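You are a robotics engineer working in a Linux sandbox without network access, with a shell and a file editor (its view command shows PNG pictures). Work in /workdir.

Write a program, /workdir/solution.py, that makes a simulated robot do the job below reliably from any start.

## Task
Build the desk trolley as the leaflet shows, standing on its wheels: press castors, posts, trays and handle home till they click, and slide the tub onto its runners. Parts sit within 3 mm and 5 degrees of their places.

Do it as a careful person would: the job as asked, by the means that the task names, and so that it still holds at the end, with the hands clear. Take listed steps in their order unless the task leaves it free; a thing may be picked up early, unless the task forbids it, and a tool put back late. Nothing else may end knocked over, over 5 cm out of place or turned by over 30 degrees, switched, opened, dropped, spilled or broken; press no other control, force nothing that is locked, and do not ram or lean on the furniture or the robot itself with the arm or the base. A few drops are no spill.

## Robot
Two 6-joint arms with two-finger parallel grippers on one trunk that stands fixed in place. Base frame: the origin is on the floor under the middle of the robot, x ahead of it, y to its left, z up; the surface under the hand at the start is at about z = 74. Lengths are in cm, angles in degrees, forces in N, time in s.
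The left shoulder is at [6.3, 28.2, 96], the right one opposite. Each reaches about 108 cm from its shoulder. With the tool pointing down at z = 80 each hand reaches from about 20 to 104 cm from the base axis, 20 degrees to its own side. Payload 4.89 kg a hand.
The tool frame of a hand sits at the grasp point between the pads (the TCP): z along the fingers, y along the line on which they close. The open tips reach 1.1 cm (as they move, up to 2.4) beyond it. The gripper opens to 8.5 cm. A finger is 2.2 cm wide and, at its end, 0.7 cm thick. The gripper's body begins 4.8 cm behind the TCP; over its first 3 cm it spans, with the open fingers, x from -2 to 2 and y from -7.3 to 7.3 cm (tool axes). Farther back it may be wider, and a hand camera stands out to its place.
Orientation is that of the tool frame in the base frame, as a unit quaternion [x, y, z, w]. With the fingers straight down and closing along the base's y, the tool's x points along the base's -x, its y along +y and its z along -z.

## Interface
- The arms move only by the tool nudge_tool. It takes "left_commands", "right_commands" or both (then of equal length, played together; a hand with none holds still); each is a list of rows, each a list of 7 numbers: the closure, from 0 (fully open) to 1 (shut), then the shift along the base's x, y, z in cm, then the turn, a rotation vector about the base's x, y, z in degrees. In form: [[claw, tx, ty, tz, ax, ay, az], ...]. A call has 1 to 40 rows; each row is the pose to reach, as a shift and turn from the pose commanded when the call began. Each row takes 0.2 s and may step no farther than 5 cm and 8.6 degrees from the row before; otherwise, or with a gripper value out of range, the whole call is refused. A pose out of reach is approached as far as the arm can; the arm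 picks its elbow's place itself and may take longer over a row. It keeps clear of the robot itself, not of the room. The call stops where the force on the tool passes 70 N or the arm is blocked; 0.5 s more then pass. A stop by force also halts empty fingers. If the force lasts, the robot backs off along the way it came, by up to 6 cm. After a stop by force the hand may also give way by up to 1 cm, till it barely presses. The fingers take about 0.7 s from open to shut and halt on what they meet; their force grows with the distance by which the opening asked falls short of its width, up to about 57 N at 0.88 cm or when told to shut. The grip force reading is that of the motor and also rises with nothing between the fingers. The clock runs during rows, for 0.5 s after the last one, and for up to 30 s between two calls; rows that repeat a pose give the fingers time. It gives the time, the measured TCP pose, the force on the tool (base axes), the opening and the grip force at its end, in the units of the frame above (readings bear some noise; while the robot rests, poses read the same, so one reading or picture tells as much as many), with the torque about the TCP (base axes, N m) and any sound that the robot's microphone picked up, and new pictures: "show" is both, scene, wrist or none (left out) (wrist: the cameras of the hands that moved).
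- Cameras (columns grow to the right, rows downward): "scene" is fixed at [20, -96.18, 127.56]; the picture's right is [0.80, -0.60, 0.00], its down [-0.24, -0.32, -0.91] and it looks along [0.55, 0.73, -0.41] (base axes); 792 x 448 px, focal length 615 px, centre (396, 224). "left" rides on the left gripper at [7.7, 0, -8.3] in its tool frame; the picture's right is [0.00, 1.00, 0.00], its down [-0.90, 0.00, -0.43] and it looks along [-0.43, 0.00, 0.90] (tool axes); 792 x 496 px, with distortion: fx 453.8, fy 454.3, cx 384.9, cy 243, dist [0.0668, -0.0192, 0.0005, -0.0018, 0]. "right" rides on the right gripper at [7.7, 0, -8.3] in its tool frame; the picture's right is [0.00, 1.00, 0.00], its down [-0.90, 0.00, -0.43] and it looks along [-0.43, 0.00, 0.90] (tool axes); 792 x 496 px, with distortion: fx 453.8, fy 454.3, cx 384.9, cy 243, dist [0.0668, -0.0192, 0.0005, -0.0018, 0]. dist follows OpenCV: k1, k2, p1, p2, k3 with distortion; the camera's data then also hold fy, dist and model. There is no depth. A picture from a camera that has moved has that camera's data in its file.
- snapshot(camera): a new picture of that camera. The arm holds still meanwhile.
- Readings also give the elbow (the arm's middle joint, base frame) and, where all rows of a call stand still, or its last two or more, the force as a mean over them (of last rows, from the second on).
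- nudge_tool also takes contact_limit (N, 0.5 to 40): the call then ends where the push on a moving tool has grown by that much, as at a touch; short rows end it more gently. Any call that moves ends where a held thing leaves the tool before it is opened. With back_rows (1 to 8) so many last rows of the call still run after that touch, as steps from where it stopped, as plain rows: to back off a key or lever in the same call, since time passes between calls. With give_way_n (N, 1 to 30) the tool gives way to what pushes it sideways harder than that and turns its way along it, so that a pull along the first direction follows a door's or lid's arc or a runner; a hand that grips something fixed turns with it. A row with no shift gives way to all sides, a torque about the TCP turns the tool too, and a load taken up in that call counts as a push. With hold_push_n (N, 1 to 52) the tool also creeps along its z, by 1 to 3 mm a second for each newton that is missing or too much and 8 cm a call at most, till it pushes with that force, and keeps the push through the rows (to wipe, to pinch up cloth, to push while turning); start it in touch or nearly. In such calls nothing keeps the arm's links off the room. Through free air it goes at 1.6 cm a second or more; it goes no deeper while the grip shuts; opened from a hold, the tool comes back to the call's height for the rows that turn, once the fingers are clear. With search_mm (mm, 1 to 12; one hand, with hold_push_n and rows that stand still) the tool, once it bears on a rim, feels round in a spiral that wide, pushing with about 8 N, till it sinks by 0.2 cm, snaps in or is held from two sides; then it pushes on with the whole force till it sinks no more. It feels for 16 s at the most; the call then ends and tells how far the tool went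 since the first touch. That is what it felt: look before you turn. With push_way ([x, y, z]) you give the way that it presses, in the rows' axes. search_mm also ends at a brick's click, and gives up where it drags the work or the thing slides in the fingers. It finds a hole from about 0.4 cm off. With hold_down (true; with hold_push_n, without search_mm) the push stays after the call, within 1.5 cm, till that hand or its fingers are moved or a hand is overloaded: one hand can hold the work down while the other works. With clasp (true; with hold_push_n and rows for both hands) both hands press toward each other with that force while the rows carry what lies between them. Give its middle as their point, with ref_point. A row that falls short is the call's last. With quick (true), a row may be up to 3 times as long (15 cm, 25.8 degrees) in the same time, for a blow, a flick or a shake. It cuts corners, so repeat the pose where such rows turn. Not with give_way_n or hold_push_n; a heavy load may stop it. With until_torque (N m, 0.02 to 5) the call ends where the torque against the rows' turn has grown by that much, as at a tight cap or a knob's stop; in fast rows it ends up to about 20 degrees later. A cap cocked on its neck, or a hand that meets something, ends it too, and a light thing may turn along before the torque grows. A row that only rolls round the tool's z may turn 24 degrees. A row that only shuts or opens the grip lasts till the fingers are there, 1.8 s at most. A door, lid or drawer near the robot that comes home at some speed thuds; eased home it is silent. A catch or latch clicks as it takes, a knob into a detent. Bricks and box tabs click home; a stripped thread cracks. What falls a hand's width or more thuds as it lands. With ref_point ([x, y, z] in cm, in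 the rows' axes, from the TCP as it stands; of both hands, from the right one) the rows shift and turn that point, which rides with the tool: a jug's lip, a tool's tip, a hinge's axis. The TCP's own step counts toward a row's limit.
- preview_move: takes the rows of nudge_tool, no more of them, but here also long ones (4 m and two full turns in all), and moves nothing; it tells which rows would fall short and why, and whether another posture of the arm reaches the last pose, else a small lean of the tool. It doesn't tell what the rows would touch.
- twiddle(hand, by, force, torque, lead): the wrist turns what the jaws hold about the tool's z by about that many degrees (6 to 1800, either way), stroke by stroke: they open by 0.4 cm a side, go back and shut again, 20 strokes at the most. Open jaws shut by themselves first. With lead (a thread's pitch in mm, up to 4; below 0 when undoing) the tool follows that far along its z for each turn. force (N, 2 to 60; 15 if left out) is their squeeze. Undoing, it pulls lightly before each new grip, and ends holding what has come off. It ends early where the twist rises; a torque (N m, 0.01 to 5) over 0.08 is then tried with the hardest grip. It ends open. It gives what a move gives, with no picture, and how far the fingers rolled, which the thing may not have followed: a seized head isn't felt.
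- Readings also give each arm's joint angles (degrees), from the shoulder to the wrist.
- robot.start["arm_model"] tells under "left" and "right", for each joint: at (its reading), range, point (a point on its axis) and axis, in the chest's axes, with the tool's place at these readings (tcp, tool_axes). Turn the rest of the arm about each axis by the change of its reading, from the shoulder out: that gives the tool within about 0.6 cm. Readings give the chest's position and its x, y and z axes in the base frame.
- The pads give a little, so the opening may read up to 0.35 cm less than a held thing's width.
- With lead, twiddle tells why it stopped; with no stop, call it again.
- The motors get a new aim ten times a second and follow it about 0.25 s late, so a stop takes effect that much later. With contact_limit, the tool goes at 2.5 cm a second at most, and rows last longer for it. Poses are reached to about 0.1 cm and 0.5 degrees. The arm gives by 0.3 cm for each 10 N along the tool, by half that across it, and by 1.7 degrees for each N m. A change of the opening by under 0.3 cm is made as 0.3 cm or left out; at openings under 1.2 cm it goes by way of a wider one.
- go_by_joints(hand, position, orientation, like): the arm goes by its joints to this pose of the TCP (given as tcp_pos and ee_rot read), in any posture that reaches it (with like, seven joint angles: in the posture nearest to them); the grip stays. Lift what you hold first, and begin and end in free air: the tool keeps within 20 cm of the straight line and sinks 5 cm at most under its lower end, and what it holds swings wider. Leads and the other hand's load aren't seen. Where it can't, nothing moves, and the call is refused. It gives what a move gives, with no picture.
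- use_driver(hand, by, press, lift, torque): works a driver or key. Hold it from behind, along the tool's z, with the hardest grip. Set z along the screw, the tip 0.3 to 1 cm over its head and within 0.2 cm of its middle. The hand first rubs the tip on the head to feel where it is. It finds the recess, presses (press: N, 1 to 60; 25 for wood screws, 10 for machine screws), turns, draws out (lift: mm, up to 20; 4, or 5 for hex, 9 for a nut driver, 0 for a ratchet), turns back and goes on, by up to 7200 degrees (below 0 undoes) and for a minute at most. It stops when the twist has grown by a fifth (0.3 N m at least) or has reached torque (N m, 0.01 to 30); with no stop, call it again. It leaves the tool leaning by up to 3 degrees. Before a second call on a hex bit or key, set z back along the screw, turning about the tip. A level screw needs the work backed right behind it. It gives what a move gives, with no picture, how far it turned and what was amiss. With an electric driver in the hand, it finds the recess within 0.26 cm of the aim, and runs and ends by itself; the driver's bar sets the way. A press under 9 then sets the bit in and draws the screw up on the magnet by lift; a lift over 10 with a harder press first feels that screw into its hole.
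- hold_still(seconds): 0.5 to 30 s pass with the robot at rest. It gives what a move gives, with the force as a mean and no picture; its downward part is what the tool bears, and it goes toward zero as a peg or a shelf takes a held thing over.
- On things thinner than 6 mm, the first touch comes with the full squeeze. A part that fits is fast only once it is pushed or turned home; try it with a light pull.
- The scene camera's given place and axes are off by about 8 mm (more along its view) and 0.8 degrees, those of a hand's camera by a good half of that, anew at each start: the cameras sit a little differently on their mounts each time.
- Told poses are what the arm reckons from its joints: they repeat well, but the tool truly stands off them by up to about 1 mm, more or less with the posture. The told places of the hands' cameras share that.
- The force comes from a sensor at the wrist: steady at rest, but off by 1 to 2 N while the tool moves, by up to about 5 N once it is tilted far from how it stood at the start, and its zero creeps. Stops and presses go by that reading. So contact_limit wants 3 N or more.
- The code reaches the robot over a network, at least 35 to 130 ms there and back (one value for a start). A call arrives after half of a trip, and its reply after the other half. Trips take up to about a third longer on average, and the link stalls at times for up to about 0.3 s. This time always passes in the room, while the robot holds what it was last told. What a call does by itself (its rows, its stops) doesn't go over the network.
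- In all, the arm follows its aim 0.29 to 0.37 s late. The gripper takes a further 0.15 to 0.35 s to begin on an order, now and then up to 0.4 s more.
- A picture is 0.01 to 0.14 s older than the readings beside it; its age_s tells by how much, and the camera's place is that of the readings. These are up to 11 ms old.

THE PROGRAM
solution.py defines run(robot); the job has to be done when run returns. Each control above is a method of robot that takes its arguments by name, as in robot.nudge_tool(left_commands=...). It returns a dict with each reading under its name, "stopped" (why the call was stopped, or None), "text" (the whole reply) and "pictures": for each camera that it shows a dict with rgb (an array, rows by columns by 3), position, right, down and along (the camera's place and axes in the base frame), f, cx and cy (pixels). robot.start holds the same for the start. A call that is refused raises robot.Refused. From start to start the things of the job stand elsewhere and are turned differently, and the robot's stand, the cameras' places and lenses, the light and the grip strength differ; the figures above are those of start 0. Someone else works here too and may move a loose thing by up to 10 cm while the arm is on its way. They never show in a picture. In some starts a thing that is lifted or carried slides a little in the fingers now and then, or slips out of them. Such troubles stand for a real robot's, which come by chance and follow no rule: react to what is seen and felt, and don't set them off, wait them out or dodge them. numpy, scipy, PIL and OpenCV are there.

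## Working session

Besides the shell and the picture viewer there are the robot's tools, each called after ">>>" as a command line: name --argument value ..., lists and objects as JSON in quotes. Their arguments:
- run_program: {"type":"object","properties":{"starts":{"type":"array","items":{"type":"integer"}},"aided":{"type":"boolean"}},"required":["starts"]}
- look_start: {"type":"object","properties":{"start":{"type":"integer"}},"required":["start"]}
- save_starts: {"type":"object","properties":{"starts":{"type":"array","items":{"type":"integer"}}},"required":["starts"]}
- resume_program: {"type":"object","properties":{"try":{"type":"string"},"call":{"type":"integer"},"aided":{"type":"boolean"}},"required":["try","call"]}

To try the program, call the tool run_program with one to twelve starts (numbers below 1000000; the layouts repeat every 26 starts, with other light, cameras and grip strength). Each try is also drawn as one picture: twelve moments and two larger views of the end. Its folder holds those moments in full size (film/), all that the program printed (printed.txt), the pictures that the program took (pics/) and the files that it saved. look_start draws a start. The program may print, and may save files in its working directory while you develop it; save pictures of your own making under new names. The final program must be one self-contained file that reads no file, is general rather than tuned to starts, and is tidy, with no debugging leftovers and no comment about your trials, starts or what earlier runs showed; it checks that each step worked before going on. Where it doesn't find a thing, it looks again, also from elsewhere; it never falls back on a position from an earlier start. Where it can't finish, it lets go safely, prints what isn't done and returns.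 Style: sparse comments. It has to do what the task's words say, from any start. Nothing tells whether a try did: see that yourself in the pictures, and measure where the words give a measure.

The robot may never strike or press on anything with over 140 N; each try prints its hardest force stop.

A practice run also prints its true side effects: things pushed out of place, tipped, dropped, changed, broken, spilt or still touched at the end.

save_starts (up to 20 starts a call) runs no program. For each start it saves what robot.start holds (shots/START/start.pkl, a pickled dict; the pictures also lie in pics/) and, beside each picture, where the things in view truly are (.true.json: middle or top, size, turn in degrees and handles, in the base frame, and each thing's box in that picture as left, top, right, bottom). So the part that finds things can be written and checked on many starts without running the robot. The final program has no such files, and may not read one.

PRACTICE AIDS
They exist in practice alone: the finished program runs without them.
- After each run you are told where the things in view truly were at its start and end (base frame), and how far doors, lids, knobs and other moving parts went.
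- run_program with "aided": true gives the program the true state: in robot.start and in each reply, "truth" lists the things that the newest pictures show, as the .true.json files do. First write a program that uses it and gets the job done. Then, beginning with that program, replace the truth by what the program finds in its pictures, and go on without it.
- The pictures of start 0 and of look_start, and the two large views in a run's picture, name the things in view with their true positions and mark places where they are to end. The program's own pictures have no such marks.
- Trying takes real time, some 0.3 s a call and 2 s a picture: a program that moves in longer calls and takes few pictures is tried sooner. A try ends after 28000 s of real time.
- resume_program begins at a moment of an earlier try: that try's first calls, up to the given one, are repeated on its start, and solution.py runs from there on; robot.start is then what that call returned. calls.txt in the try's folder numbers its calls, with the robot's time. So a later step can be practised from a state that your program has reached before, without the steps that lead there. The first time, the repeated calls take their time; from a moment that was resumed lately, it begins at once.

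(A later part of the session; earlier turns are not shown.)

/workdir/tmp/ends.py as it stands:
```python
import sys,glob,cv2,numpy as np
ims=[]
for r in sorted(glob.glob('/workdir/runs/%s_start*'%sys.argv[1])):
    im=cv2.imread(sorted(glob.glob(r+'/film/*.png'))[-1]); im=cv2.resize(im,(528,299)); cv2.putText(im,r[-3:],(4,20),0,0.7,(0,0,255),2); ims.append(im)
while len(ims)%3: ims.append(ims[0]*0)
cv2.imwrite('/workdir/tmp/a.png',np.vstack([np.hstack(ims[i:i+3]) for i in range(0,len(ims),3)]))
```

>>> run_program --starts '[484,485,486,487,488,490,492,494,495,497,498,522]'

```text
start 484: the program ran to its end; ended at 1569 s after 907 calls; force stops 0; side effects: none; picture: runs/105_start484/film.png
truly, at the start (base frame, cm): desk trolley base middle [81.5, -11.5, 75.3], turned -90.0 degrees; small hanging tub middle [70.8, -52.1, 75.8], turned -101.0 degrees; small castor middle [69.5, -15.7, 74.7], turned 103.0 degrees; small castor middle [69.1, -4.8, 74.7], turned 105.0 degrees; small castor middle [62.0, -38.4, 74.7], turned -87.0 degrees; small castor middle [98.6, -12.6, 74.7], turned 139.0 degrees; short post middle [69.0, 30.2, 79.5], turned -82.0 degrees; short post middle [69.6, 25.2, 79.5], turned -82.0 degrees; short post middle [70.3, 20.3, 79.5], turned -82.0 degrees; short post middle [71.0, 15.3, 79.5], turned -82.0 degrees; desk trolley shelf middle [94.6, 28.6, 75.3], turned 22.0 degrees; desk trolley top middle [91.3, -46.0, 75.8], turned 112.0 degrees; small push handle middle [78.4, 4.7, 78.3], turned -86.0 degrees; short post middle [74.3, 30.9, 79.5], turned -82.0 degrees; short post middle [75.0, 25.9, 79.5], turned -82.0 degrees; short post middle [75.7, 21.0, 79.5], turned -82.0 degrees
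truly, at the end (base frame, cm): desk trolley base middle [79.4, -11.2, 80.4], turned 91.0 degrees; small hanging tub middle [79.4, -11.3, 97.0], turned -88.0 degrees; small castor middle [73.5, -2.2, 78.2], turned 142.0 degrees; small castor middle [73.9, -20.6, 78.2], turned -129.0 degrees; short post middle [73.5, -2.2, 95.5], turned -139.0 degrees; short post middle [73.9, -20.6, 95.5], turned 144.0 degrees; short post middle [73.5, -2.2, 85.4], turned 143.0 degrees; short post middle [73.9, -20.6, 85.4], turned 68.0 degrees; desk trolley shelf middle [79.4, -11.2, 90.5], turned 91.0 degrees; desk trolley top middle [79.4, -11.2, 100.1], turned -89.0 degrees; small push handle middle [79.7, -21.6, 104.4], turned -89.0 degrees; short post middle [85.3, -20.3, 95.5], turned -83.0 degrees; short post middle [84.9, -1.9, 85.4], turned -7.0 degrees; short post middle [85.3, -20.3, 85.4], turned -50.0 degrees; castor block middle [69.5, -32.0, 74.8], turned -90.0 degrees
The trolley is built.

start 485: the program ran to its end; ended at 1432 s after 830 calls; force stops 0; side effects: none; picture: runs/105_start485/film.png
truly, at the start (base frame, cm): desk trolley base middle [86.5, -1.5, 75.3], turned -90.0 degrees; small hanging tub middle [73.9, -50.7, 75.8], turned -167.0 degrees; small castor middle [75.7, -3.7, 74.7], turned -77.0 degrees; small castor middle [77.5, -33.6, 74.7], turned -139.0 degrees; small castor middle [65.1, -23.4, 74.6], turned 19.0 degrees; small castor middle [70.1, 0.1, 74.7], turned -80.0 degrees; short post middle [71.2, 42.9, 79.5], turned -96.0 degrees; short post middle [70.7, 37.9, 79.5], turned -96.0 degrees; short post middle [70.2, 32.9, 79.5], turned -96.0 degrees; short post middle [69.7, 28.0, 79.5], turned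 -96.0 degrees; desk trolley shelf middle [98.2, 36.1, 75.3], turned 68.0 degrees; desk trolley top middle [95.1, -29.7, 75.8], turned -22.0 degrees; small push handle middle [101.7, 9.6, 75.7], turned -22.0 degrees; short post middle [76.6, 42.3, 79.5], turned -96.0 degrees; short post middle [76.1, 37.4, 79.5], turned -96.0 degrees; short post middle [75.6, 32.4, 79.5], turned -96.0 degrees
truly, at the end (base frame, cm): desk trolley base middle [83.3, -0.9, 80.4], turned 89.0 degrees; small hanging tub middle [83.3, -0.9, 97.0], turned 89.0 degrees; small castor middle [77.8, 8.3, 78.2], turned 135.0 degrees; small castor middle [77.5, -10.1, 78.2], turned -136.0 degrees; short post middle [77.8, 8.3, 95.5], turned 23.0 degrees; short post middle [89.2, 8.2, 95.5], turned 171.0 degrees; short post middle [77.8, 8.3, 85.4], turned 24.0 degrees; short post middle [88.9, -10.2, 85.4], turned -111.0 degrees; desk trolley shelf middle [83.3, -0.9, 90.5], turned 89.0 degrees; desk trolley top middle [83.3, -0.9, 100.1], turned -91.0 degrees; small push handle middle [83.1, -11.3, 104.4], turned -91.0 degrees; short post middle [77.5, -10.0, 95.5], turned -23.0 degrees; short post middle [77.5, -10.0, 85.4], turned -70.0 degrees; short post middle [89.1, 8.2, 85.4], turned 84.0 degrees; post block middle [73.2, 35.2, 74.9], turned -96.0 degrees
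The trolley is built.

start 486: the program ran to its end; ended at 1686 s after 946 calls; force stops 0; side effects: none; picture: runs/105_start486/film.png
truly, at the start (base frame, cm): desk trolley base middle [81.5, -11.5, 75.3], turned -90.0 degrees; small hanging tub middle [73.2, -50.0, 75.8], turned -88.0 degrees; small castor middle [79.3, -33.7, 74.7], turned -97.0 degrees; small castor middle [65.5, -13.0, 74.7], turned 63.0 degrees; small castor middle [63.9, -6.4, 74.7], turned 16.0 degrees; small castor middle [68.5, -20.6, 74.7], turned 92.0 degrees; short post middle [67.1, 28.2, 79.5], turned -100.0 degrees; short post middle [66.3, 23.2, 79.5], turned -100.0 degrees; short post middle [65.5, 18.3, 79.5], turned -100.0 degrees; short post middle [64.6, 13.4, 79.5], turned -100.0 degrees; desk trolley shelf middle [92.6, 24.6, 75.3], turned -149.0 degrees; desk trolley top middle [92.0, -49.7, 75.8], turned 79.0 degrees; small push handle middle [96.7, -10.6, 75.7], turned -163.0 degrees; short post middle [72.5, 27.3, 79.5], turned -100.0 degrees; short post middle [71.6, 22.3, 79.5], turned -100.0 degrees; short post middle [70.8, 17.4, 79.5], turned -100.0 degrees
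truly, at the end (base frame, cm): desk trolley base middle [78.9, -10.8, 80.4], turned 89.0 degrees; small hanging tub middle [78.8, -10.9, 97.0], turned -91.0 degrees; small castor middle [73.0, -19.8, 78.2], turned -143.0 degrees; small castor middle [73.4, -1.4, 78.2], turned 130.0 degrees; short post middle [73.4, -1.4, 95.5], turned 48.0 degrees; short post middle [73.0, -19.8, 95.5], turned -101.0 degrees; short post middle [73.4, -1.5, 85.4], turned 50.0 degrees; short post middle [73.0, -19.8, 85.4], turned 152.0 degrees; desk trolley shelf middle [78.9, -10.8, 90.5], turned -91.0 degrees; desk trolley top middle [78.9, -10.8, 100.1], turned -91.0 degrees; small push handle middle [78.6, -21.2, 104.4], turned -91.0 degrees; short post middle [84.8, -1.7, 95.5], turned 79.0 degrees; short post middle [84.8, -1.7, 85.4], turned -145.0 degrees; short post middle [84.4, -20.1, 85.3], turned 3.0 degrees; castor block middle [69.5, -32.0, 74.8], turned -90.0 degrees; post block middle [68.6, 20.3, 74.9], turned -100.0 degrees
The trolley is built.

start 487: the program ran to its end; ended at 1842 s after 1037 calls; force stops 0; side effects: none; picture: runs/105_start487/film.png
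truly, at the start (base frame, cm): desk trolley base middle [81.5, -11.5, 75.3], turned -90.0 degrees; small hanging tub middle [69.4, -57.5, 75.8], turned 13.0 degrees; small castor middle [71.4, -46.4, 74.6], turned -30.0 degrees; small castor middle [63.0, -42.7, 74.7], turned 131.0 degrees; small castor middle [85.7, -31.9, 74.7], turned 105.0 degrees; small castor middle [69.3, -19.8, 74.7], turned -113.0 degrees; short post middle [67.7, 27.1, 79.5], turned -91.0 degrees; short post middle [67.6, 22.1, 79.5], turned -91.0 degrees; short post middle [67.5, 17.1, 79.5], turned -91.0 degrees; short post middle [67.4, 12.1, 79.5], turned -91.0 degrees; desk trolley shelf middle [97.8, 22.6, 75.3], turned 90.0 degrees; desk trolley top middle [87.8, -46.1, 75.8], turned 93.0 degrees; small push handle middle [83.9, 4.1, 75.7], turned -92.0 degrees; short post middle [73.1, 27.0, 79.5], turned -91.0 degrees; short post middle [73.0, 22.0, 79.5], turned -91.0 degrees; short post middle [72.9, 17.0, 79.5], turned -91.0 degrees
truly, at the end (base frame, cm): desk trolley base middle [79.2, -11.4, 80.4], turned 91.0 degrees; small hanging tub middle [79.2, -11.4, 97.0], turned 91.0 degrees; small castor middle [73.7, -20.7, 78.2], turned -134.0 degrees; small castor middle [73.3, -2.4, 78.2], turned 137.0 degrees; short post middle [73.3, -2.3, 95.5], turned -165.0 degrees; short post middle [73.6, -20.7, 95.5], turned 76.0 degrees; short post middle [73.3, -2.4, 85.4], turned -45.0 degrees; short post middle [73.7, -20.7, 85.4], turned 16.0 degrees; desk trolley shelf middle [79.2, -11.4, 90.5], turned 91.0 degrees; desk trolley top middle [79.2, -11.4, 100.1], turned -89.0 degrees; small push handle middle [79.4, -21.9, 104.4], turned -89.0 degrees; short post middle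 [84.7, -2.1, 95.5], turned -33.0 degrees; short post middle [84.7, -2.1, 85.4], turned 140.0 degrees; castor block middle [69.5, -32.0, 74.8], turned -90.0 degrees
truly, parts that move: small castor hood turns from 0 (shut) to 360 (open) degrees: 0 at the start, -118.2 to 101.6 on the way, -16.1 at the end; small castor wheel turns from 0 (shut) to 360 (open) degrees: -0.6 at the start, -1 to 78.7 on the way, 10.3 at the end
the post slipped out of the fingers
the handle or the trolley is not where it was
The trolley is built.

start 488: the program ran to its end; ended at 1798 s after 1029 calls; force stops 0; side effects: none; picture: runs/105_start488/film.png
truly, at the start (base frame, cm): desk trolley base middle [76.5, -11.5, 75.3], turned -90.0 degrees; small hanging tub middle [66.3, -52.5, 75.8], turned 91.0 degrees; small castor middle [59.5, -41.2, 74.7], turned -6.0 degrees; small castor middle [65.8, -12.7, 74.7], turned -162.0 degrees; small castor middle [59.8, -15.7, 74.7], turned 167.0 degrees; small castor middle [69.3, -41.3, 74.7], turned 175.0 degrees; short post middle [59.6, 27.4, 79.5], turned -84.0 degrees; short post middle [60.1, 22.4, 79.5], turned -84.0 degrees; short post middle [60.6, 17.4, 79.5], turned -84.0 degrees; short post middle [61.1, 12.5, 79.5], turned -84.0 degrees; desk trolley shelf middle [91.8, 31.9, 75.3], turned -159.0 degrees; desk trolley top middle [88.8, -51.1, 75.8], turned -13.0 degrees; small push handle middle [85.5, 12.0, 75.7], turned -56.0 degrees; short post middle [65.0, 27.9, 79.5], turned -84.0 degrees; short post middle [65.5, 22.9, 79.5], turned -84.0 degrees; short post middle [66.0, 18.0, 79.5], turned -84.0 degrees
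truly, at the end (base frame, cm): desk trolley base middle [74.0, -11.5, 80.4], turned 92.0 degrees; small hanging tub middle [73.9, -11.5, 97.0], turned -89.0 degrees; small castor middle [68.0, -2.5, 78.2], turned 134.0 degrees; small castor middle [68.5, -20.9, 78.2], turned -135.0 degrees; short post middle [68.1, -2.5, 95.5], turned 15.0 degrees; short post middle [68.5, -20.9, 95.5], turned -124.0 degrees; short post middle [68.0, -2.5, 85.4], turned -22.0 degrees; short post middle [68.5, -20.9, 85.4], turned 127.0 degrees; desk trolley shelf middle [74.0, -11.5, 90.5], turned -88.0 degrees; desk trolley top middle [74.0, -11.5, 100.1], turned -88.0 degrees; small push handle middle [74.3, -21.9, 104.4], turned -88.0 degrees; short post middle [79.9, -20.6, 95.5], turned -37.0 degrees; short post middle [79.9, -20.6, 85.4], turned -100.0 degrees; castor block middle [64.5, -32.0, 74.8], turned -90.0 degrees; post block middle [63.1, 20.2, 74.9], turned -84.0 degrees; small castor hood middle [68.0, -20.4, 76.2], turned to 89.3 degrees (shut 0.0, open 360.0)
truly, parts that move: small castor hood turns from 0 (shut) to 360 (open) degrees: 89.3 at the start, 89.3 to 89.3 on the way, 89.3 at the end
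the post slipped out of the fingers
the fingers didn't get to the post
the post slipped out of the fingers
The trolley is built.

start 490: the program ran to its end; ended at 1689 s after 952 calls; force stops 0; side effects: none; picture: runs/105_start490/film.png
truly, at the start (base frame, cm): desk trolley base middle [76.5, -16.5, 75.3], turned -90.0 degrees; small hanging tub middle [66.3, -62.2, 75.8], turned -152.0 degrees; small castor middle [62.6, -23.1, 74.7], turned 59.0 degrees; small castor middle [61.0, -27.6, 74.7], turned -142.0 degrees; small castor middle [57.3, -47.7, 74.7], turned -103.0 degrees; small castor middle [58.2, -1.4, 74.7], turned -70.0 degrees; short post middle [62.6, 28.5, 79.5], turned -89.0 degrees; short post middle [62.7, 23.5, 79.5], turned -89.0 degrees; short post middle [62.7, 18.5, 79.5], turned -89.0 degrees; short post middle [62.8, 13.5, 79.5], turned -89.0 degrees; desk trolley shelf middle [85.6, 21.6, 75.3], turned 117.0 degrees; desk trolley top middle [91.8, -54.3, 75.8], turned 83.0 degrees; small push handle middle [76.1, -0.9, 78.3], turned -86.0 degrees; short post middle [68.0, 28.6, 79.5], turned -89.0 degrees; short post middle [68.1, 23.6, 79.5], turned -89.0 degrees; short post middle [68.1, 18.6, 79.5], turned -89.0 degrees
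truly, at the end (base frame, cm): desk trolley base middle [74.0, -16.8, 80.4], turned 93.0 degrees; small hanging tub middle [73.9, -16.8, 97.0], turned -87.0 degrees; small castor middle [68.8, -26.3, 78.2], turned -126.0 degrees; small castor middle [67.8, -7.9, 78.2], turned 138.0 degrees; short post middle [67.8, -7.9, 95.5], turned 169.0 degrees; short post middle [68.8, -26.3, 95.5], turned -129.0 degrees; short post middle [67.8, -7.9, 85.4], turned -130.0 degrees; short post middle [68.8, -26.3, 85.4], turned -112.0 degrees; desk trolley shelf middle [74.0, -16.8, 90.5], turned 93.0 degrees; desk trolley top middle [74.0, -16.8, 100.1], turned -87.0 degrees; small push handle middle [74.5, -27.2, 104.4], turned -87.0 degrees; short post middle [79.2, -7.4, 95.5], turned 4.0 degrees; short post middle [80.1, -25.8, 95.5], turned -113.0 degrees; short post middle [79.2, -7.4, 85.4], turned 110.0 degrees; short post middle [80.1, -25.8, 85.4], turned 44.0 degrees; castor block middle [64.5, -37.0, 74.8], turned -90.0 degrees
truly, parts that move: small castor wheel turns from 0 (shut) to 360 (open) degrees: -1 at the start, -1 to 106.9 on the way, 106.9 at the end; small castor hood turns from 0 (shut) to 360 (open) degrees: 0 at the start, -46.4 to 109.7 on the way, 4.8 at the end; small castor hood turns from 0 (shut) to 360 (open) degrees: 7.6 at the start, 7.6 to 7.6 on the way, 7.6 at the end; small castor hood turns from 0 (shut) to 360 (open) degrees: 103.9 at the start, 103.9 to 103.9 on the way, 103.9 at the end; small castor hood turns from 0 (shut) to 360 (open) degrees: 11.2 at the start, 11.2 to 11.2 on the way, 11.2 at the end; small castor hood turns from 0 (shut) to 360 (open) degrees: 109.7 at the start, 109.7 to 109.7 on the way, 109.7 at the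 end; small castor hood turns from 0 (shut) to 360 (open) degrees: -4.1 at the start, -5.5 to -2.7 on the way, -2.7 at the end; small castor hood turns from 0 (shut) to 360 (open) degrees: 97.1 at the start, 96.9 to 98.6 on the way, 96.9 at the end
the castor slipped out of the fingers
The trolley is built.

start 492: the program ran to its end; ended at 1488 s after 841 calls; force stops 0; side effects: none; picture: runs/105_start492/film.png
truly, at the start (base frame, cm): desk trolley base middle [76.5, -1.5, 75.3], turned -90.0 degrees; small hanging tub middle [65.2, -46.6, 75.8], turned -174.0 degrees; small castor middle [65.5, -4.9, 74.7], turned -74.0 degrees; small castor middle [59.2, -3.9, 74.7], turned -77.0 degrees; small castor middle [70.9, -31.7, 74.6], turned 98.0 degrees; small castor middle [62.6, -11.1, 74.7], turned 86.0 degrees; short post middle [61.3, 43.1, 79.5], turned -84.0 degrees; short post middle [61.8, 38.2, 79.5], turned -84.0 degrees; short post middle [62.3, 33.2, 79.5], turned -84.0 degrees; short post middle [62.8, 28.2, 79.5], turned -84.0 degrees; desk trolley shelf middle [89.7, 28.2, 75.3], turned 134.0 degrees; desk trolley top middle [85.4, -31.3, 75.8], turned -93.0 degrees; small push handle middle [67.6, 19.3, 78.3], turned -87.0 degrees; short post middle [66.7, 43.7, 79.5], turned -84.0 degrees; short post middle [67.2, 38.7, 79.5], turned -84.0 degrees; short post middle [67.7, 33.7, 79.5], turned -84.0 degrees
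truly, at the end (base frame, cm): desk trolley base middle [74.2, 0.9, 80.4], turned 88.0 degrees; small hanging tub middle [74.1, 0.9, 97.0], turned -93.0 degrees; small castor middle [79.5, -8.5, 78.2], turned -48.0 degrees; small castor middle [68.1, -8.0, 78.2], turned -124.0 degrees; short post middle [68.9, 10.3, 95.5], turned -114.0 degrees; short post middle [80.3, 9.9, 95.5], turned -158.0 degrees; short post middle [68.9, 10.3, 85.4], turned 19.0 degrees; short post middle [80.3, 9.9, 85.4], turned -42.0 degrees; desk trolley shelf middle [74.2, 0.9, 90.5], turned -92.0 degrees; desk trolley top middle [74.2, 0.9, 100.1], turned -92.0 degrees; small push handle middle [73.7, -9.5, 104.4], turned -92.0 degrees; short post middle [68.1, -8.0, 95.5], turned -117.0 degrees; short post middle [68.1, -8.0, 85.4], turned -132.0 degrees; short post middle [79.5, -8.5, 85.4], turned 36.0 degrees; post block middle [64.8, 36.0, 74.9], turned -84.0 degrees; castor block middle [64.5, -22.0, 74.8], turned -90.0 degrees
truly, parts that move: small castor hood turns from 0 (shut) to 360 (open) degrees: -0.1 at the start, -136.2 to 127.4 on the way, -8.8 at the end; small castor wheel turns from 0 (shut) to 360 (open) degrees: -20.7 at the start, -20.7 to -20.7 on the way, -20.7 at the end
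The trolley is built.

start 494: the program ran to its end; ended at 1456 s after 812 calls; force stops 0; side effects: none; picture: runs/105_start494/film.png
truly, at the start (base frame, cm): desk trolley base middle [81.5, -11.5, 75.3], turned -90.0 degrees; small hanging tub middle [68.2, -46.8, 75.8], turned -91.0 degrees; small castor middle [65.5, -22.8, 74.7], turned -5.0 degrees; small castor middle [68.9, -17.8, 74.7], turned -5.0 degrees; small castor middle [84.4, -33.4, 74.7], turned 143.0 degrees; small castor middle [63.6, -16.3, 74.7], turned -46.0 degrees; short post middle [64.3, 33.3, 79.5], turned -92.0 degrees; short post middle [64.1, 28.3, 79.5], turned -92.0 degrees; short post middle [63.9, 23.3, 79.5], turned -92.0 degrees; short post middle [63.7, 18.3, 79.5], turned -92.0 degrees; desk trolley shelf middle [92.6, 27.0, 75.3], turned -26.0 degrees; desk trolley top middle [93.9, -50.8, 75.8], turned 162.0 degrees; small push handle middle [74.6, 7.1, 78.3], turned -94.0 degrees; short post middle [69.7, 33.1, 79.5], turned -92.0 degrees; short post middle [69.5, 28.1, 79.5], turned -92.0 degrees; short post middle [69.3, 23.1, 79.5], turned -92.0 degrees
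truly, at the end (base frame, cm): desk trolley base middle [80.0, -11.3, 80.4], turned 92.0 degrees; small castor middle [74.7, -20.7, 78.2], turned -134.0 degrees; small castor middle [74.0, -2.4, 78.2], turned 139.0 degrees; short post middle [74.0, -2.4, 85.4], turned -46.0 degrees; short post middle [74.7, -20.7, 85.4], turned -122.0 degrees; desk trolley shelf middle [80.0, -11.3, 90.5], turned 92.0 degrees; desk trolley top middle [80.0, -11.3, 100.1], turned -88.0 degrees; small push handle middle [80.4, -21.7, 104.4], turned -88.0 degrees; short post middle [86.1, -20.3, 95.5], turned 165.0 degrees; short post middle [86.1, -20.3, 85.4], turned 120.0 degrees; castor block middle [69.5, -32.0, 74.8], turned -90.0 degrees; post block middle [66.8, 25.7, 74.9], turned -92.0 degrees
The trolley is built.

start 495: the program ran to its end; ended at 1551 s after 884 calls; force stops 0; side effects: none; picture: runs/105_start495/film.png
truly, at the start (base frame, cm): desk trolley base middle [86.5, -11.5, 75.3], turned -90.0 degrees; small hanging tub middle [78.9, -60.9, 75.8], turned 1.0 degrees; small castor middle [74.2, -17.1, 74.7], turned -139.0 degrees; small castor middle [70.7, -10.1, 74.7], turned 41.0 degrees; short post middle [72.2, 31.8, 79.5], turned -80.0 degrees; short post middle [73.0, 26.9, 79.5], turned -80.0 degrees; short post middle [73.9, 22.0, 79.5], turned -80.0 degrees; short post middle [74.7, 17.0, 79.5], turned -80.0 degrees; desk trolley shelf middle [95.5, 31.6, 75.3], turned -105.0 degrees; desk trolley top middle [97.8, -44.2, 75.8], turned -81.0 degrees; small push handle middle [99.2, -0.3, 75.7], turned 176.0 degrees; short post middle [77.5, 32.7, 79.5], turned -80.0 degrees; short post middle [78.3, 27.8, 79.5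], turned -80.0 degrees; short post middle [79.2, 22.9, 79.5], turned -80.0 degrees; short post middle [80.0, 18.0, 79.5], turned -80.0 degrees; small castor wheel middle [72.1, -18.8, 75.7], turned to -0.2 degrees (shut 0.0, open 360.0)
truly, at the end (base frame, cm): desk trolley base middle [84.0, -10.8, 80.4], turned 91.0 degrees; small hanging tub middle [84.1, -10.8, 97.0], turned 91.0 degrees; small castor middle [78.2, -1.7, 78.2], turned 138.0 degrees; small castor middle [78.4, -20.1, 78.2], turned -141.0 degrees; short post middle [78.2, -1.7, 95.5], turned 24.0 degrees; short post middle [78.2, -1.7, 85.4], turned -140.0 degrees; short post middle [78.4, -20.1, 85.4], turned 69.0 degrees; desk trolley shelf middle [84.0, -10.8, 90.5], turned -89.0 degrees; desk trolley top middle [84.0, -10.8, 100.1], turned -89.0 degrees; short post middle [78.4, -20.1, 95.5], turned 128.0 degrees; castor block middle [74.5, -32.0, 74.8], turned -90.0 degrees
truly, parts that move: small castor wheel turns from 0 (shut) to 360 (open) degrees: -0.2 at the start, -4.1 to 79.2 on the way, -4.1 at the end; small castor hood turns from 0 (shut) to 360 (open) degrees: 0 at the start, -132.5 to 96.6 on the way, 66.7 at the end
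The trolley is built.

start 497: the program ran to its end; ended at 1695 s after 937 calls; force stops 0; side effects: none; picture: runs/105_start497/film.png
truly, at the start (base frame, cm): desk trolley base middle [81.5, -6.5, 75.3], turned -90.0 degrees; small hanging tub middle [69.8, -50.0, 75.8], turned 84.0 degrees; small castor middle [63.5, -6.1, 74.7], turned 136.0 degrees; small castor middle [78.0, -25.3, 74.8], turned 178.0 degrees; small castor middle [69.2, -17.7, 74.7], turned -13.0 degrees; small castor middle [94.4, -25.0, 74.7], turned -105.0 degrees; short post middle [66.6, 38.8, 79.5], turned -96.0 degrees; short post middle [66.1, 33.8, 79.5], turned -96.0 degrees; short post middle [65.5, 28.9, 79.5], turned -96.0 degrees; short post middle [64.9, 23.9, 79.5], turned -96.0 degrees; desk trolley shelf middle [91.0, 33.7, 75.3], turned -139.0 degrees; desk trolley top middle [92.1, -41.1, 75.8], turned -17.0 degrees; small push handle middle [95.2, 1.0, 75.7], turned 163.0 degrees; short post middle [72.0, 38.2, 79.5], turned -96.0 degrees; short post middle [71.4, 33.2, 79.5], turned -96.0 degrees; short post middle [70.9, 28.3, 79.5], turned -96.0 degrees
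truly, at the end (base frame, cm): desk trolley base middle [79.0, -6.5, 80.4], turned 91.0 degrees; small hanging tub middle [69.8, -50.0, 75.8], turned 84.0 degrees; small castor middle [73.1, 2.5, 78.2], turned 129.0 degrees; short post middle [84.5, 2.8, 95.5], turned -54.0 degrees; short post middle [84.9, -15.6, 95.5], turned -56.0 degrees; short post middle [84.9, -15.6, 85.4], turned -156.0 degrees; desk trolley shelf middle [79.0, -6.5, 90.5], turned -89.0 degrees; desk trolley top middle [92.1, -41.1, 75.8], turned -17.0 degrees; small push handle middle [87.2, -57.5, 75.7], turned 102.0 degrees; short post middle [73.5, -15.9, 95.5], turned 40.0 degrees; short post middle [73.1, 2.5, 85.4], turned -87.0 degrees; short post middle [73.5, -15.9, 85.4], turned 146.0 degrees; short post middle [81.3, -4.7, 84.4], turned -65.0 degrees; post block middle [68.5, 31.0, 74.9], turned -96.0 degrees; castor block middle [69.5, -27.0, 74.8], turned -90.0 degrees
the castor doesn't go into its place
the post slipped out of the fingers
no post is in view
no post is in view
no post is in view
no post is in view
no post is in view
no post is in view
no post is in view
Not done: 1 x post, 1 x top, 1 x handle, 1 x tub

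start 498: the program ran to its end; ended at 1463 s after 800 calls; force stops 0; side effects: none; picture: runs/105_start498/film.png
truly, at the start (base frame, cm): desk trolley base middle [76.5, -1.5, 75.3], turned -90.0 degrees; small hanging tub middle [69.4, -39.2, 75.8], turned 93.0 degrees; small castor middle [58.8, 4.9, 74.7], turned -106.0 degrees; small castor middle [76.0, -18.6, 74.7], turned 54.0 degrees; small castor middle [91.6, -7.5, 74.7], turned 40.0 degrees; small castor middle [58.3, -4.7, 74.7], turned 152.0 degrees; short post middle [59.6, 39.0, 79.5], turned -87.0 degrees; short post middle [59.8, 34.0, 79.5], turned -87.0 degrees; short post middle [60.1, 29.0, 79.5], turned -87.0 degrees; short post middle [60.3, 24.0, 79.5], turned -87.0 degrees; desk trolley shelf middle [84.4, 31.8, 75.3], turned 38.0 degrees; desk trolley top middle [86.9, -33.7, 75.8], turned -92.0 degrees; small push handle middle [66.5, 13.5, 78.3], turned -90.0 degrees; short post middle [65.0, 39.2, 79.5], turned -87.0 degrees; short post middle [65.2, 34.2, 79.5], turned -87.0 degrees; short post middle [65.5, 29.2, 79.5], turned -87.0 degrees
truly, at the end (base frame, cm): desk trolley base middle [74.4, -0.8, 80.4], turned 89.0 degrees; small hanging tub middle [74.4, -0.9, 97.0], turned -92.0 degrees; small castor middle [79.9, -10.2, 78.2], turned -48.0 degrees; small castor middle [68.5, -9.9, 78.2], turned -132.0 degrees; short post middle [69.0, 8.5, 95.5], turned 78.0 degrees; short post middle [69.0, 8.5, 85.4], turned -44.0 degrees; short post middle [68.5, -9.9, 85.4], turned -103.0 degrees; desk trolley shelf middle [74.4, -0.8, 90.5], turned -91.0 degrees; desk trolley top middle [74.4, -0.8, 100.1], turned -91.0 degrees; small push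 handle middle [74.2, -11.2, 104.4], turned -91.0 degrees; short post middle [68.5, -9.9, 95.5], turned 121.0 degrees; short post middle [79.9, -10.2, 95.5], turned 31.0 degrees; short post middle [79.9, -10.2, 85.4], turned 15.0 degrees; post block middle [62.6, 31.6, 74.9], turned -88.0 degrees; castor block middle [64.5, -22.0, 74.8], turned -90.0 degrees
The trolley is built.

start 522: the program ran to its end; ended at 1753 s after 996 calls; force stops 0; side effects: none; picture: runs/105_start522/film.png
truly, at the start (base frame, cm): desk trolley base middle [86.5, -21.5, 75.3], turned -90.0 degrees; small hanging tub middle [73.9, -60.9, 75.8], turned 111.0 degrees; small castor middle [85.5, -45.8, 74.7], turned 86.0 degrees; small castor middle [72.9, -15.9, 74.7], turned -122.0 degrees; small castor middle [68.6, -31.7, 74.7], turned 49.0 degrees; short post middle [70.9, 20.6, 79.5], turned -95.0 degrees; short post middle [70.4, 15.6, 79.5], turned -95.0 degrees; short post middle [70.0, 10.7, 79.5], turned -95.0 degrees; short post middle [69.5, 5.7, 79.5], turned -95.0 degrees; desk trolley shelf middle [93.0, 21.5, 75.3], turned -101.0 degrees; desk trolley top middle [95.1, -52.9, 75.8], turned 90.0 degrees; small push handle middle [79.9, -4.2, 76.0], turned 110.0 degrees; short post middle [76.2, 20.1, 79.5], turned -95.0 degrees; short post middle [75.8, 15.2, 79.5], turned -95.0 degrees; short post middle [75.4, 10.2, 79.5], turned -95.0 degrees; short post middle [74.9, 5.2, 79.5], turned -95.0 degrees
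truly, at the end (base frame, cm): desk trolley base middle [84.4, -22.2, 80.4], turned 91.0 degrees; small hanging tub middle [84.4, -22.4, 97.0], turned 91.0 degrees; small castor middle [78.8, -31.5, 78.2], turned -131.0 degrees; small castor middle [78.5, -13.1, 78.2], turned 129.0 degrees; short post middle [78.5, -13.1, 95.5], turned -21.0 degrees; short post middle [78.9, -31.5, 95.5], turned -52.0 degrees; short post middle [78.5, -13.1, 85.4], turned -154.0 degrees; short post middle [78.8, -31.5, 85.4], turned -5.0 degrees; desk trolley shelf middle [84.4, -22.2, 90.5], turned -89.0 degrees; desk trolley top middle [84.4, -22.2, 100.1], turned 91.0 degrees; small push handle middle [84.2, -11.8, 104.4], turned 91.0 degrees; short post middle [89.9, -13.0, 95.5], turned 177.0 degrees; short post middle [90.2, -31.3, 95.5], turned -123.0 degrees; short post middle [89.9, -12.9, 85.4], turned 110.0 degrees; short post middle [90.2, -31.3, 85.4], turned 12.0 degrees; castor block middle [74.5, -42.0, 74.8], turned -90.0 degrees
truly, parts that move: small castor wheel turns from 0 (shut) to 360 (open) degrees: 49.7 at the start, -0.4 to 49.7 on the way, -0.4 at the end; small castor hood turns from 0 (shut) to 360 (open) degrees: 110.3 at the start, -151.1 to 110.7 on the way, 9.8 at the end
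the shelf slipped out of the fingers
the post slipped out of the fingers
The trolley is built.
```

```bash
cd /workdir && python3 tmp/ends.py 105 && echo ok
```

```text
ok
```

```bash
cd /workdir; ls; cmp solution.py tmp/final_105.py && echo same; ls runs | tail -15; ls runs/105_start494 runs/105_start494/pics | tail -20
```

```text
dev
pics
runs
shots
solution.py
src
start0
tmp
same
104_start493
104_start496
104_start502
105_start484
105_start485
105_start486
105_start487
105_start488
105_start490
105_start492
105_start494
105_start495
105_start497
105_start498
105_start522
813_left.json
813_left.png
817_right.json
817_right.png
822_left.json
822_left.png
827_left.json
827_left.png
830_left.json
830_left.png
831_right.json
831_right.png
850_right.json
850_right.png
852_right.json
852_right.png
862_right.json
862_right.png
864_right.json
864_right.png
```

View /workdir/tmp/a.png

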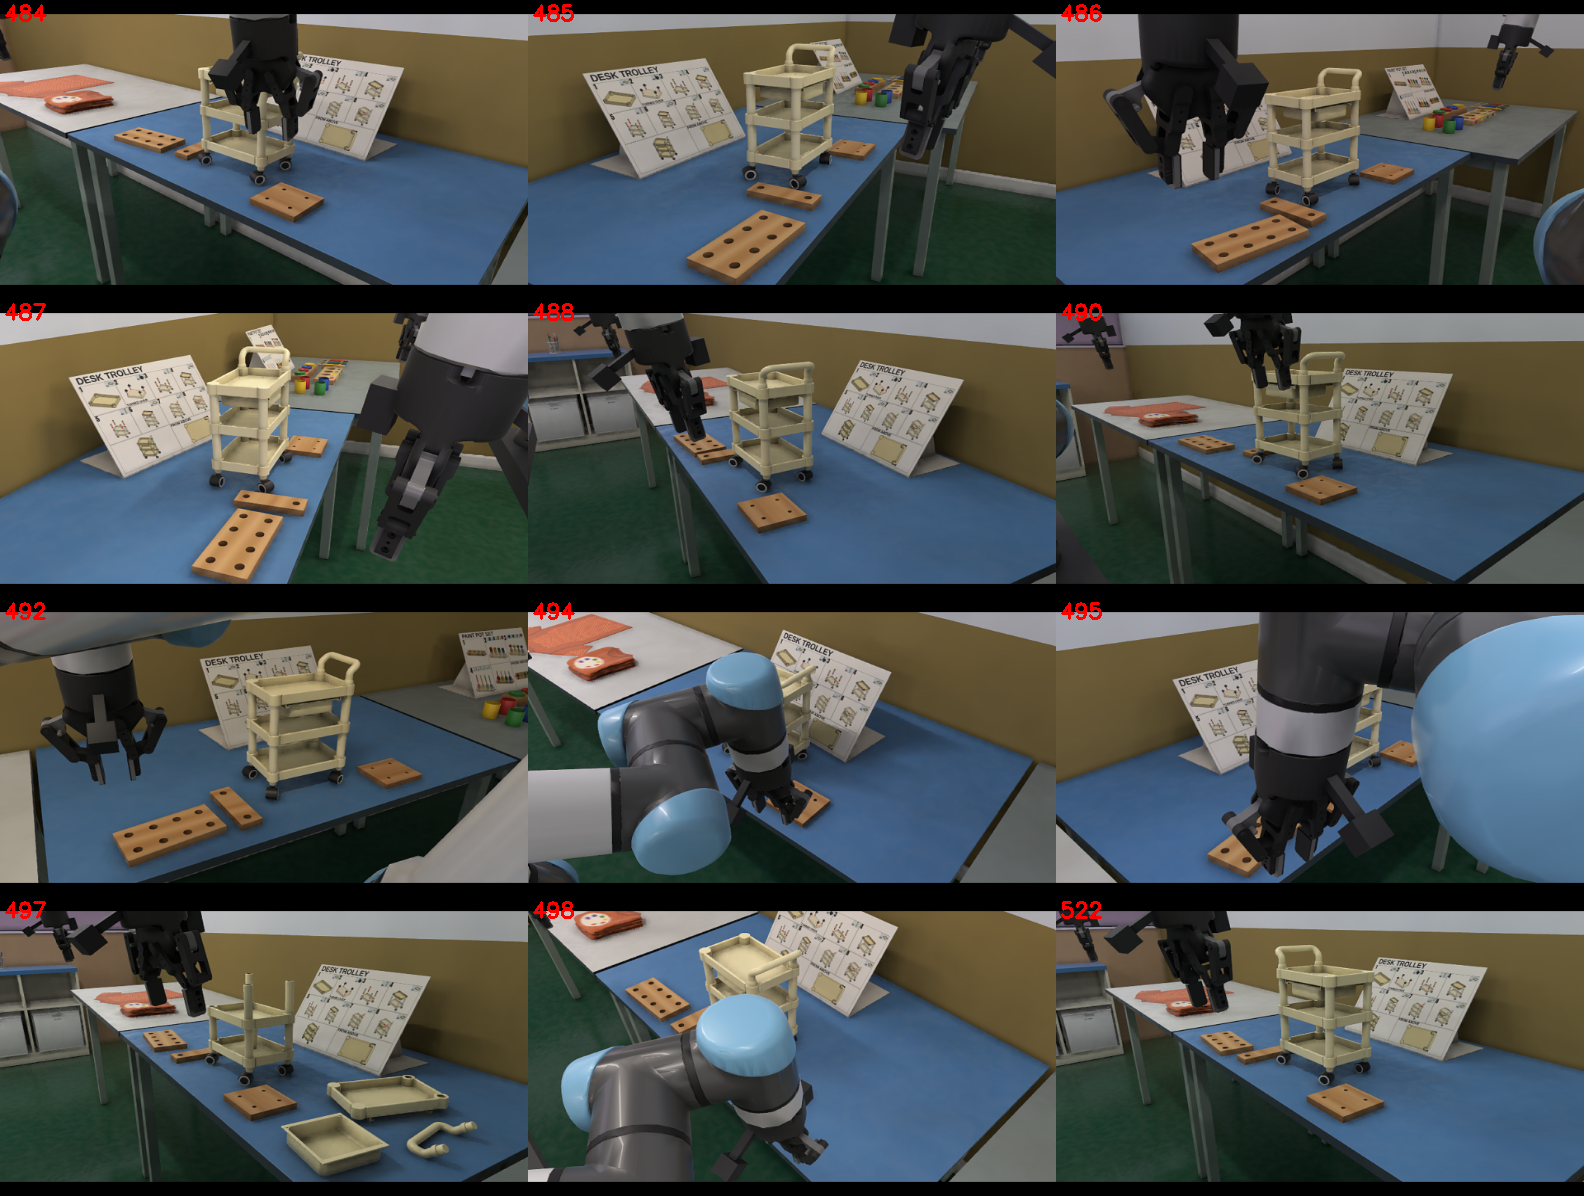

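```bash
cd /workdir; for s in 494 495; do echo == $s; cat runs/105_start$s/printed.txt | tail -8; ls runs/105_start$s/pics/*.png | tail -5; tail -12 runs/105_start$s/calls.txt | cut -c1-200; done
python3 - <<'E'
import glob,cv2,numpy as np
rows=[]
for s in (494,495):
    f=sorted(glob.glob(f'runs/105_start{s}/pics/*.png'),key=lambda p:int(p.split('/')[-1].split('_')[0]))[-3:]
    ims=[]
    for p in f:
        im=cv2.resize(cv2.imread(p),(660,413)); cv2.putText(im,f'{s} '+p.split('/')[-1],(5,20),0,.7,(0,0,255),2); ims.append(im)
    rows.append(np.hstack(ims))
cv2.imwrite('tmp/a.png',np.vstack(rows))
E
```

```text
== 494
The trolley is built.
runs/105_start494/pics/831_right.png
runs/105_start494/pics/850_right.png
runs/105_start494/pics/852_right.png
runs/105_start494/pics/862_right.png
runs/105_start494/pics/864_right.png
801 1433.6 s nudge_tool
802 1434.6 s hold_still
803 1436.0 s nudge_tool
804 1438.2 s nudge_tool
805 1438.2 s snapshot
806 1441.3 s nudge_tool
807 1441.3 s snapshot
808 1444.1 s nudge_tool
809 1445.7 s nudge_tool
810 1451.0 s nudge_tool
811 1452.6 s nudge_tool
812 1455.5 s nudge_tool
== 495
The trolley is built.
runs/105_start495/pics/908_right.png
runs/105_start495/pics/926_right.png
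runs/105_start495/pics/928_right.png
runs/105_start495/pics/937_right.png
runs/105_start495/pics/939_right.png
873 1529.1 s nudge_tool
874 1533.8 s nudge_tool
875 1534.9 s hold_still
876 1536.4 s nudge_tool
877 1538.6 s nudge_tool
878 1538.7 s snapshot
879 1540.3 s nudge_tool
880 1540.4 s snapshot
881 1543.1 s nudge_tool
882 1544.9 s nudge_tool
883 1548.4 s nudge_tool
884 1551.2 s nudge_tool
```

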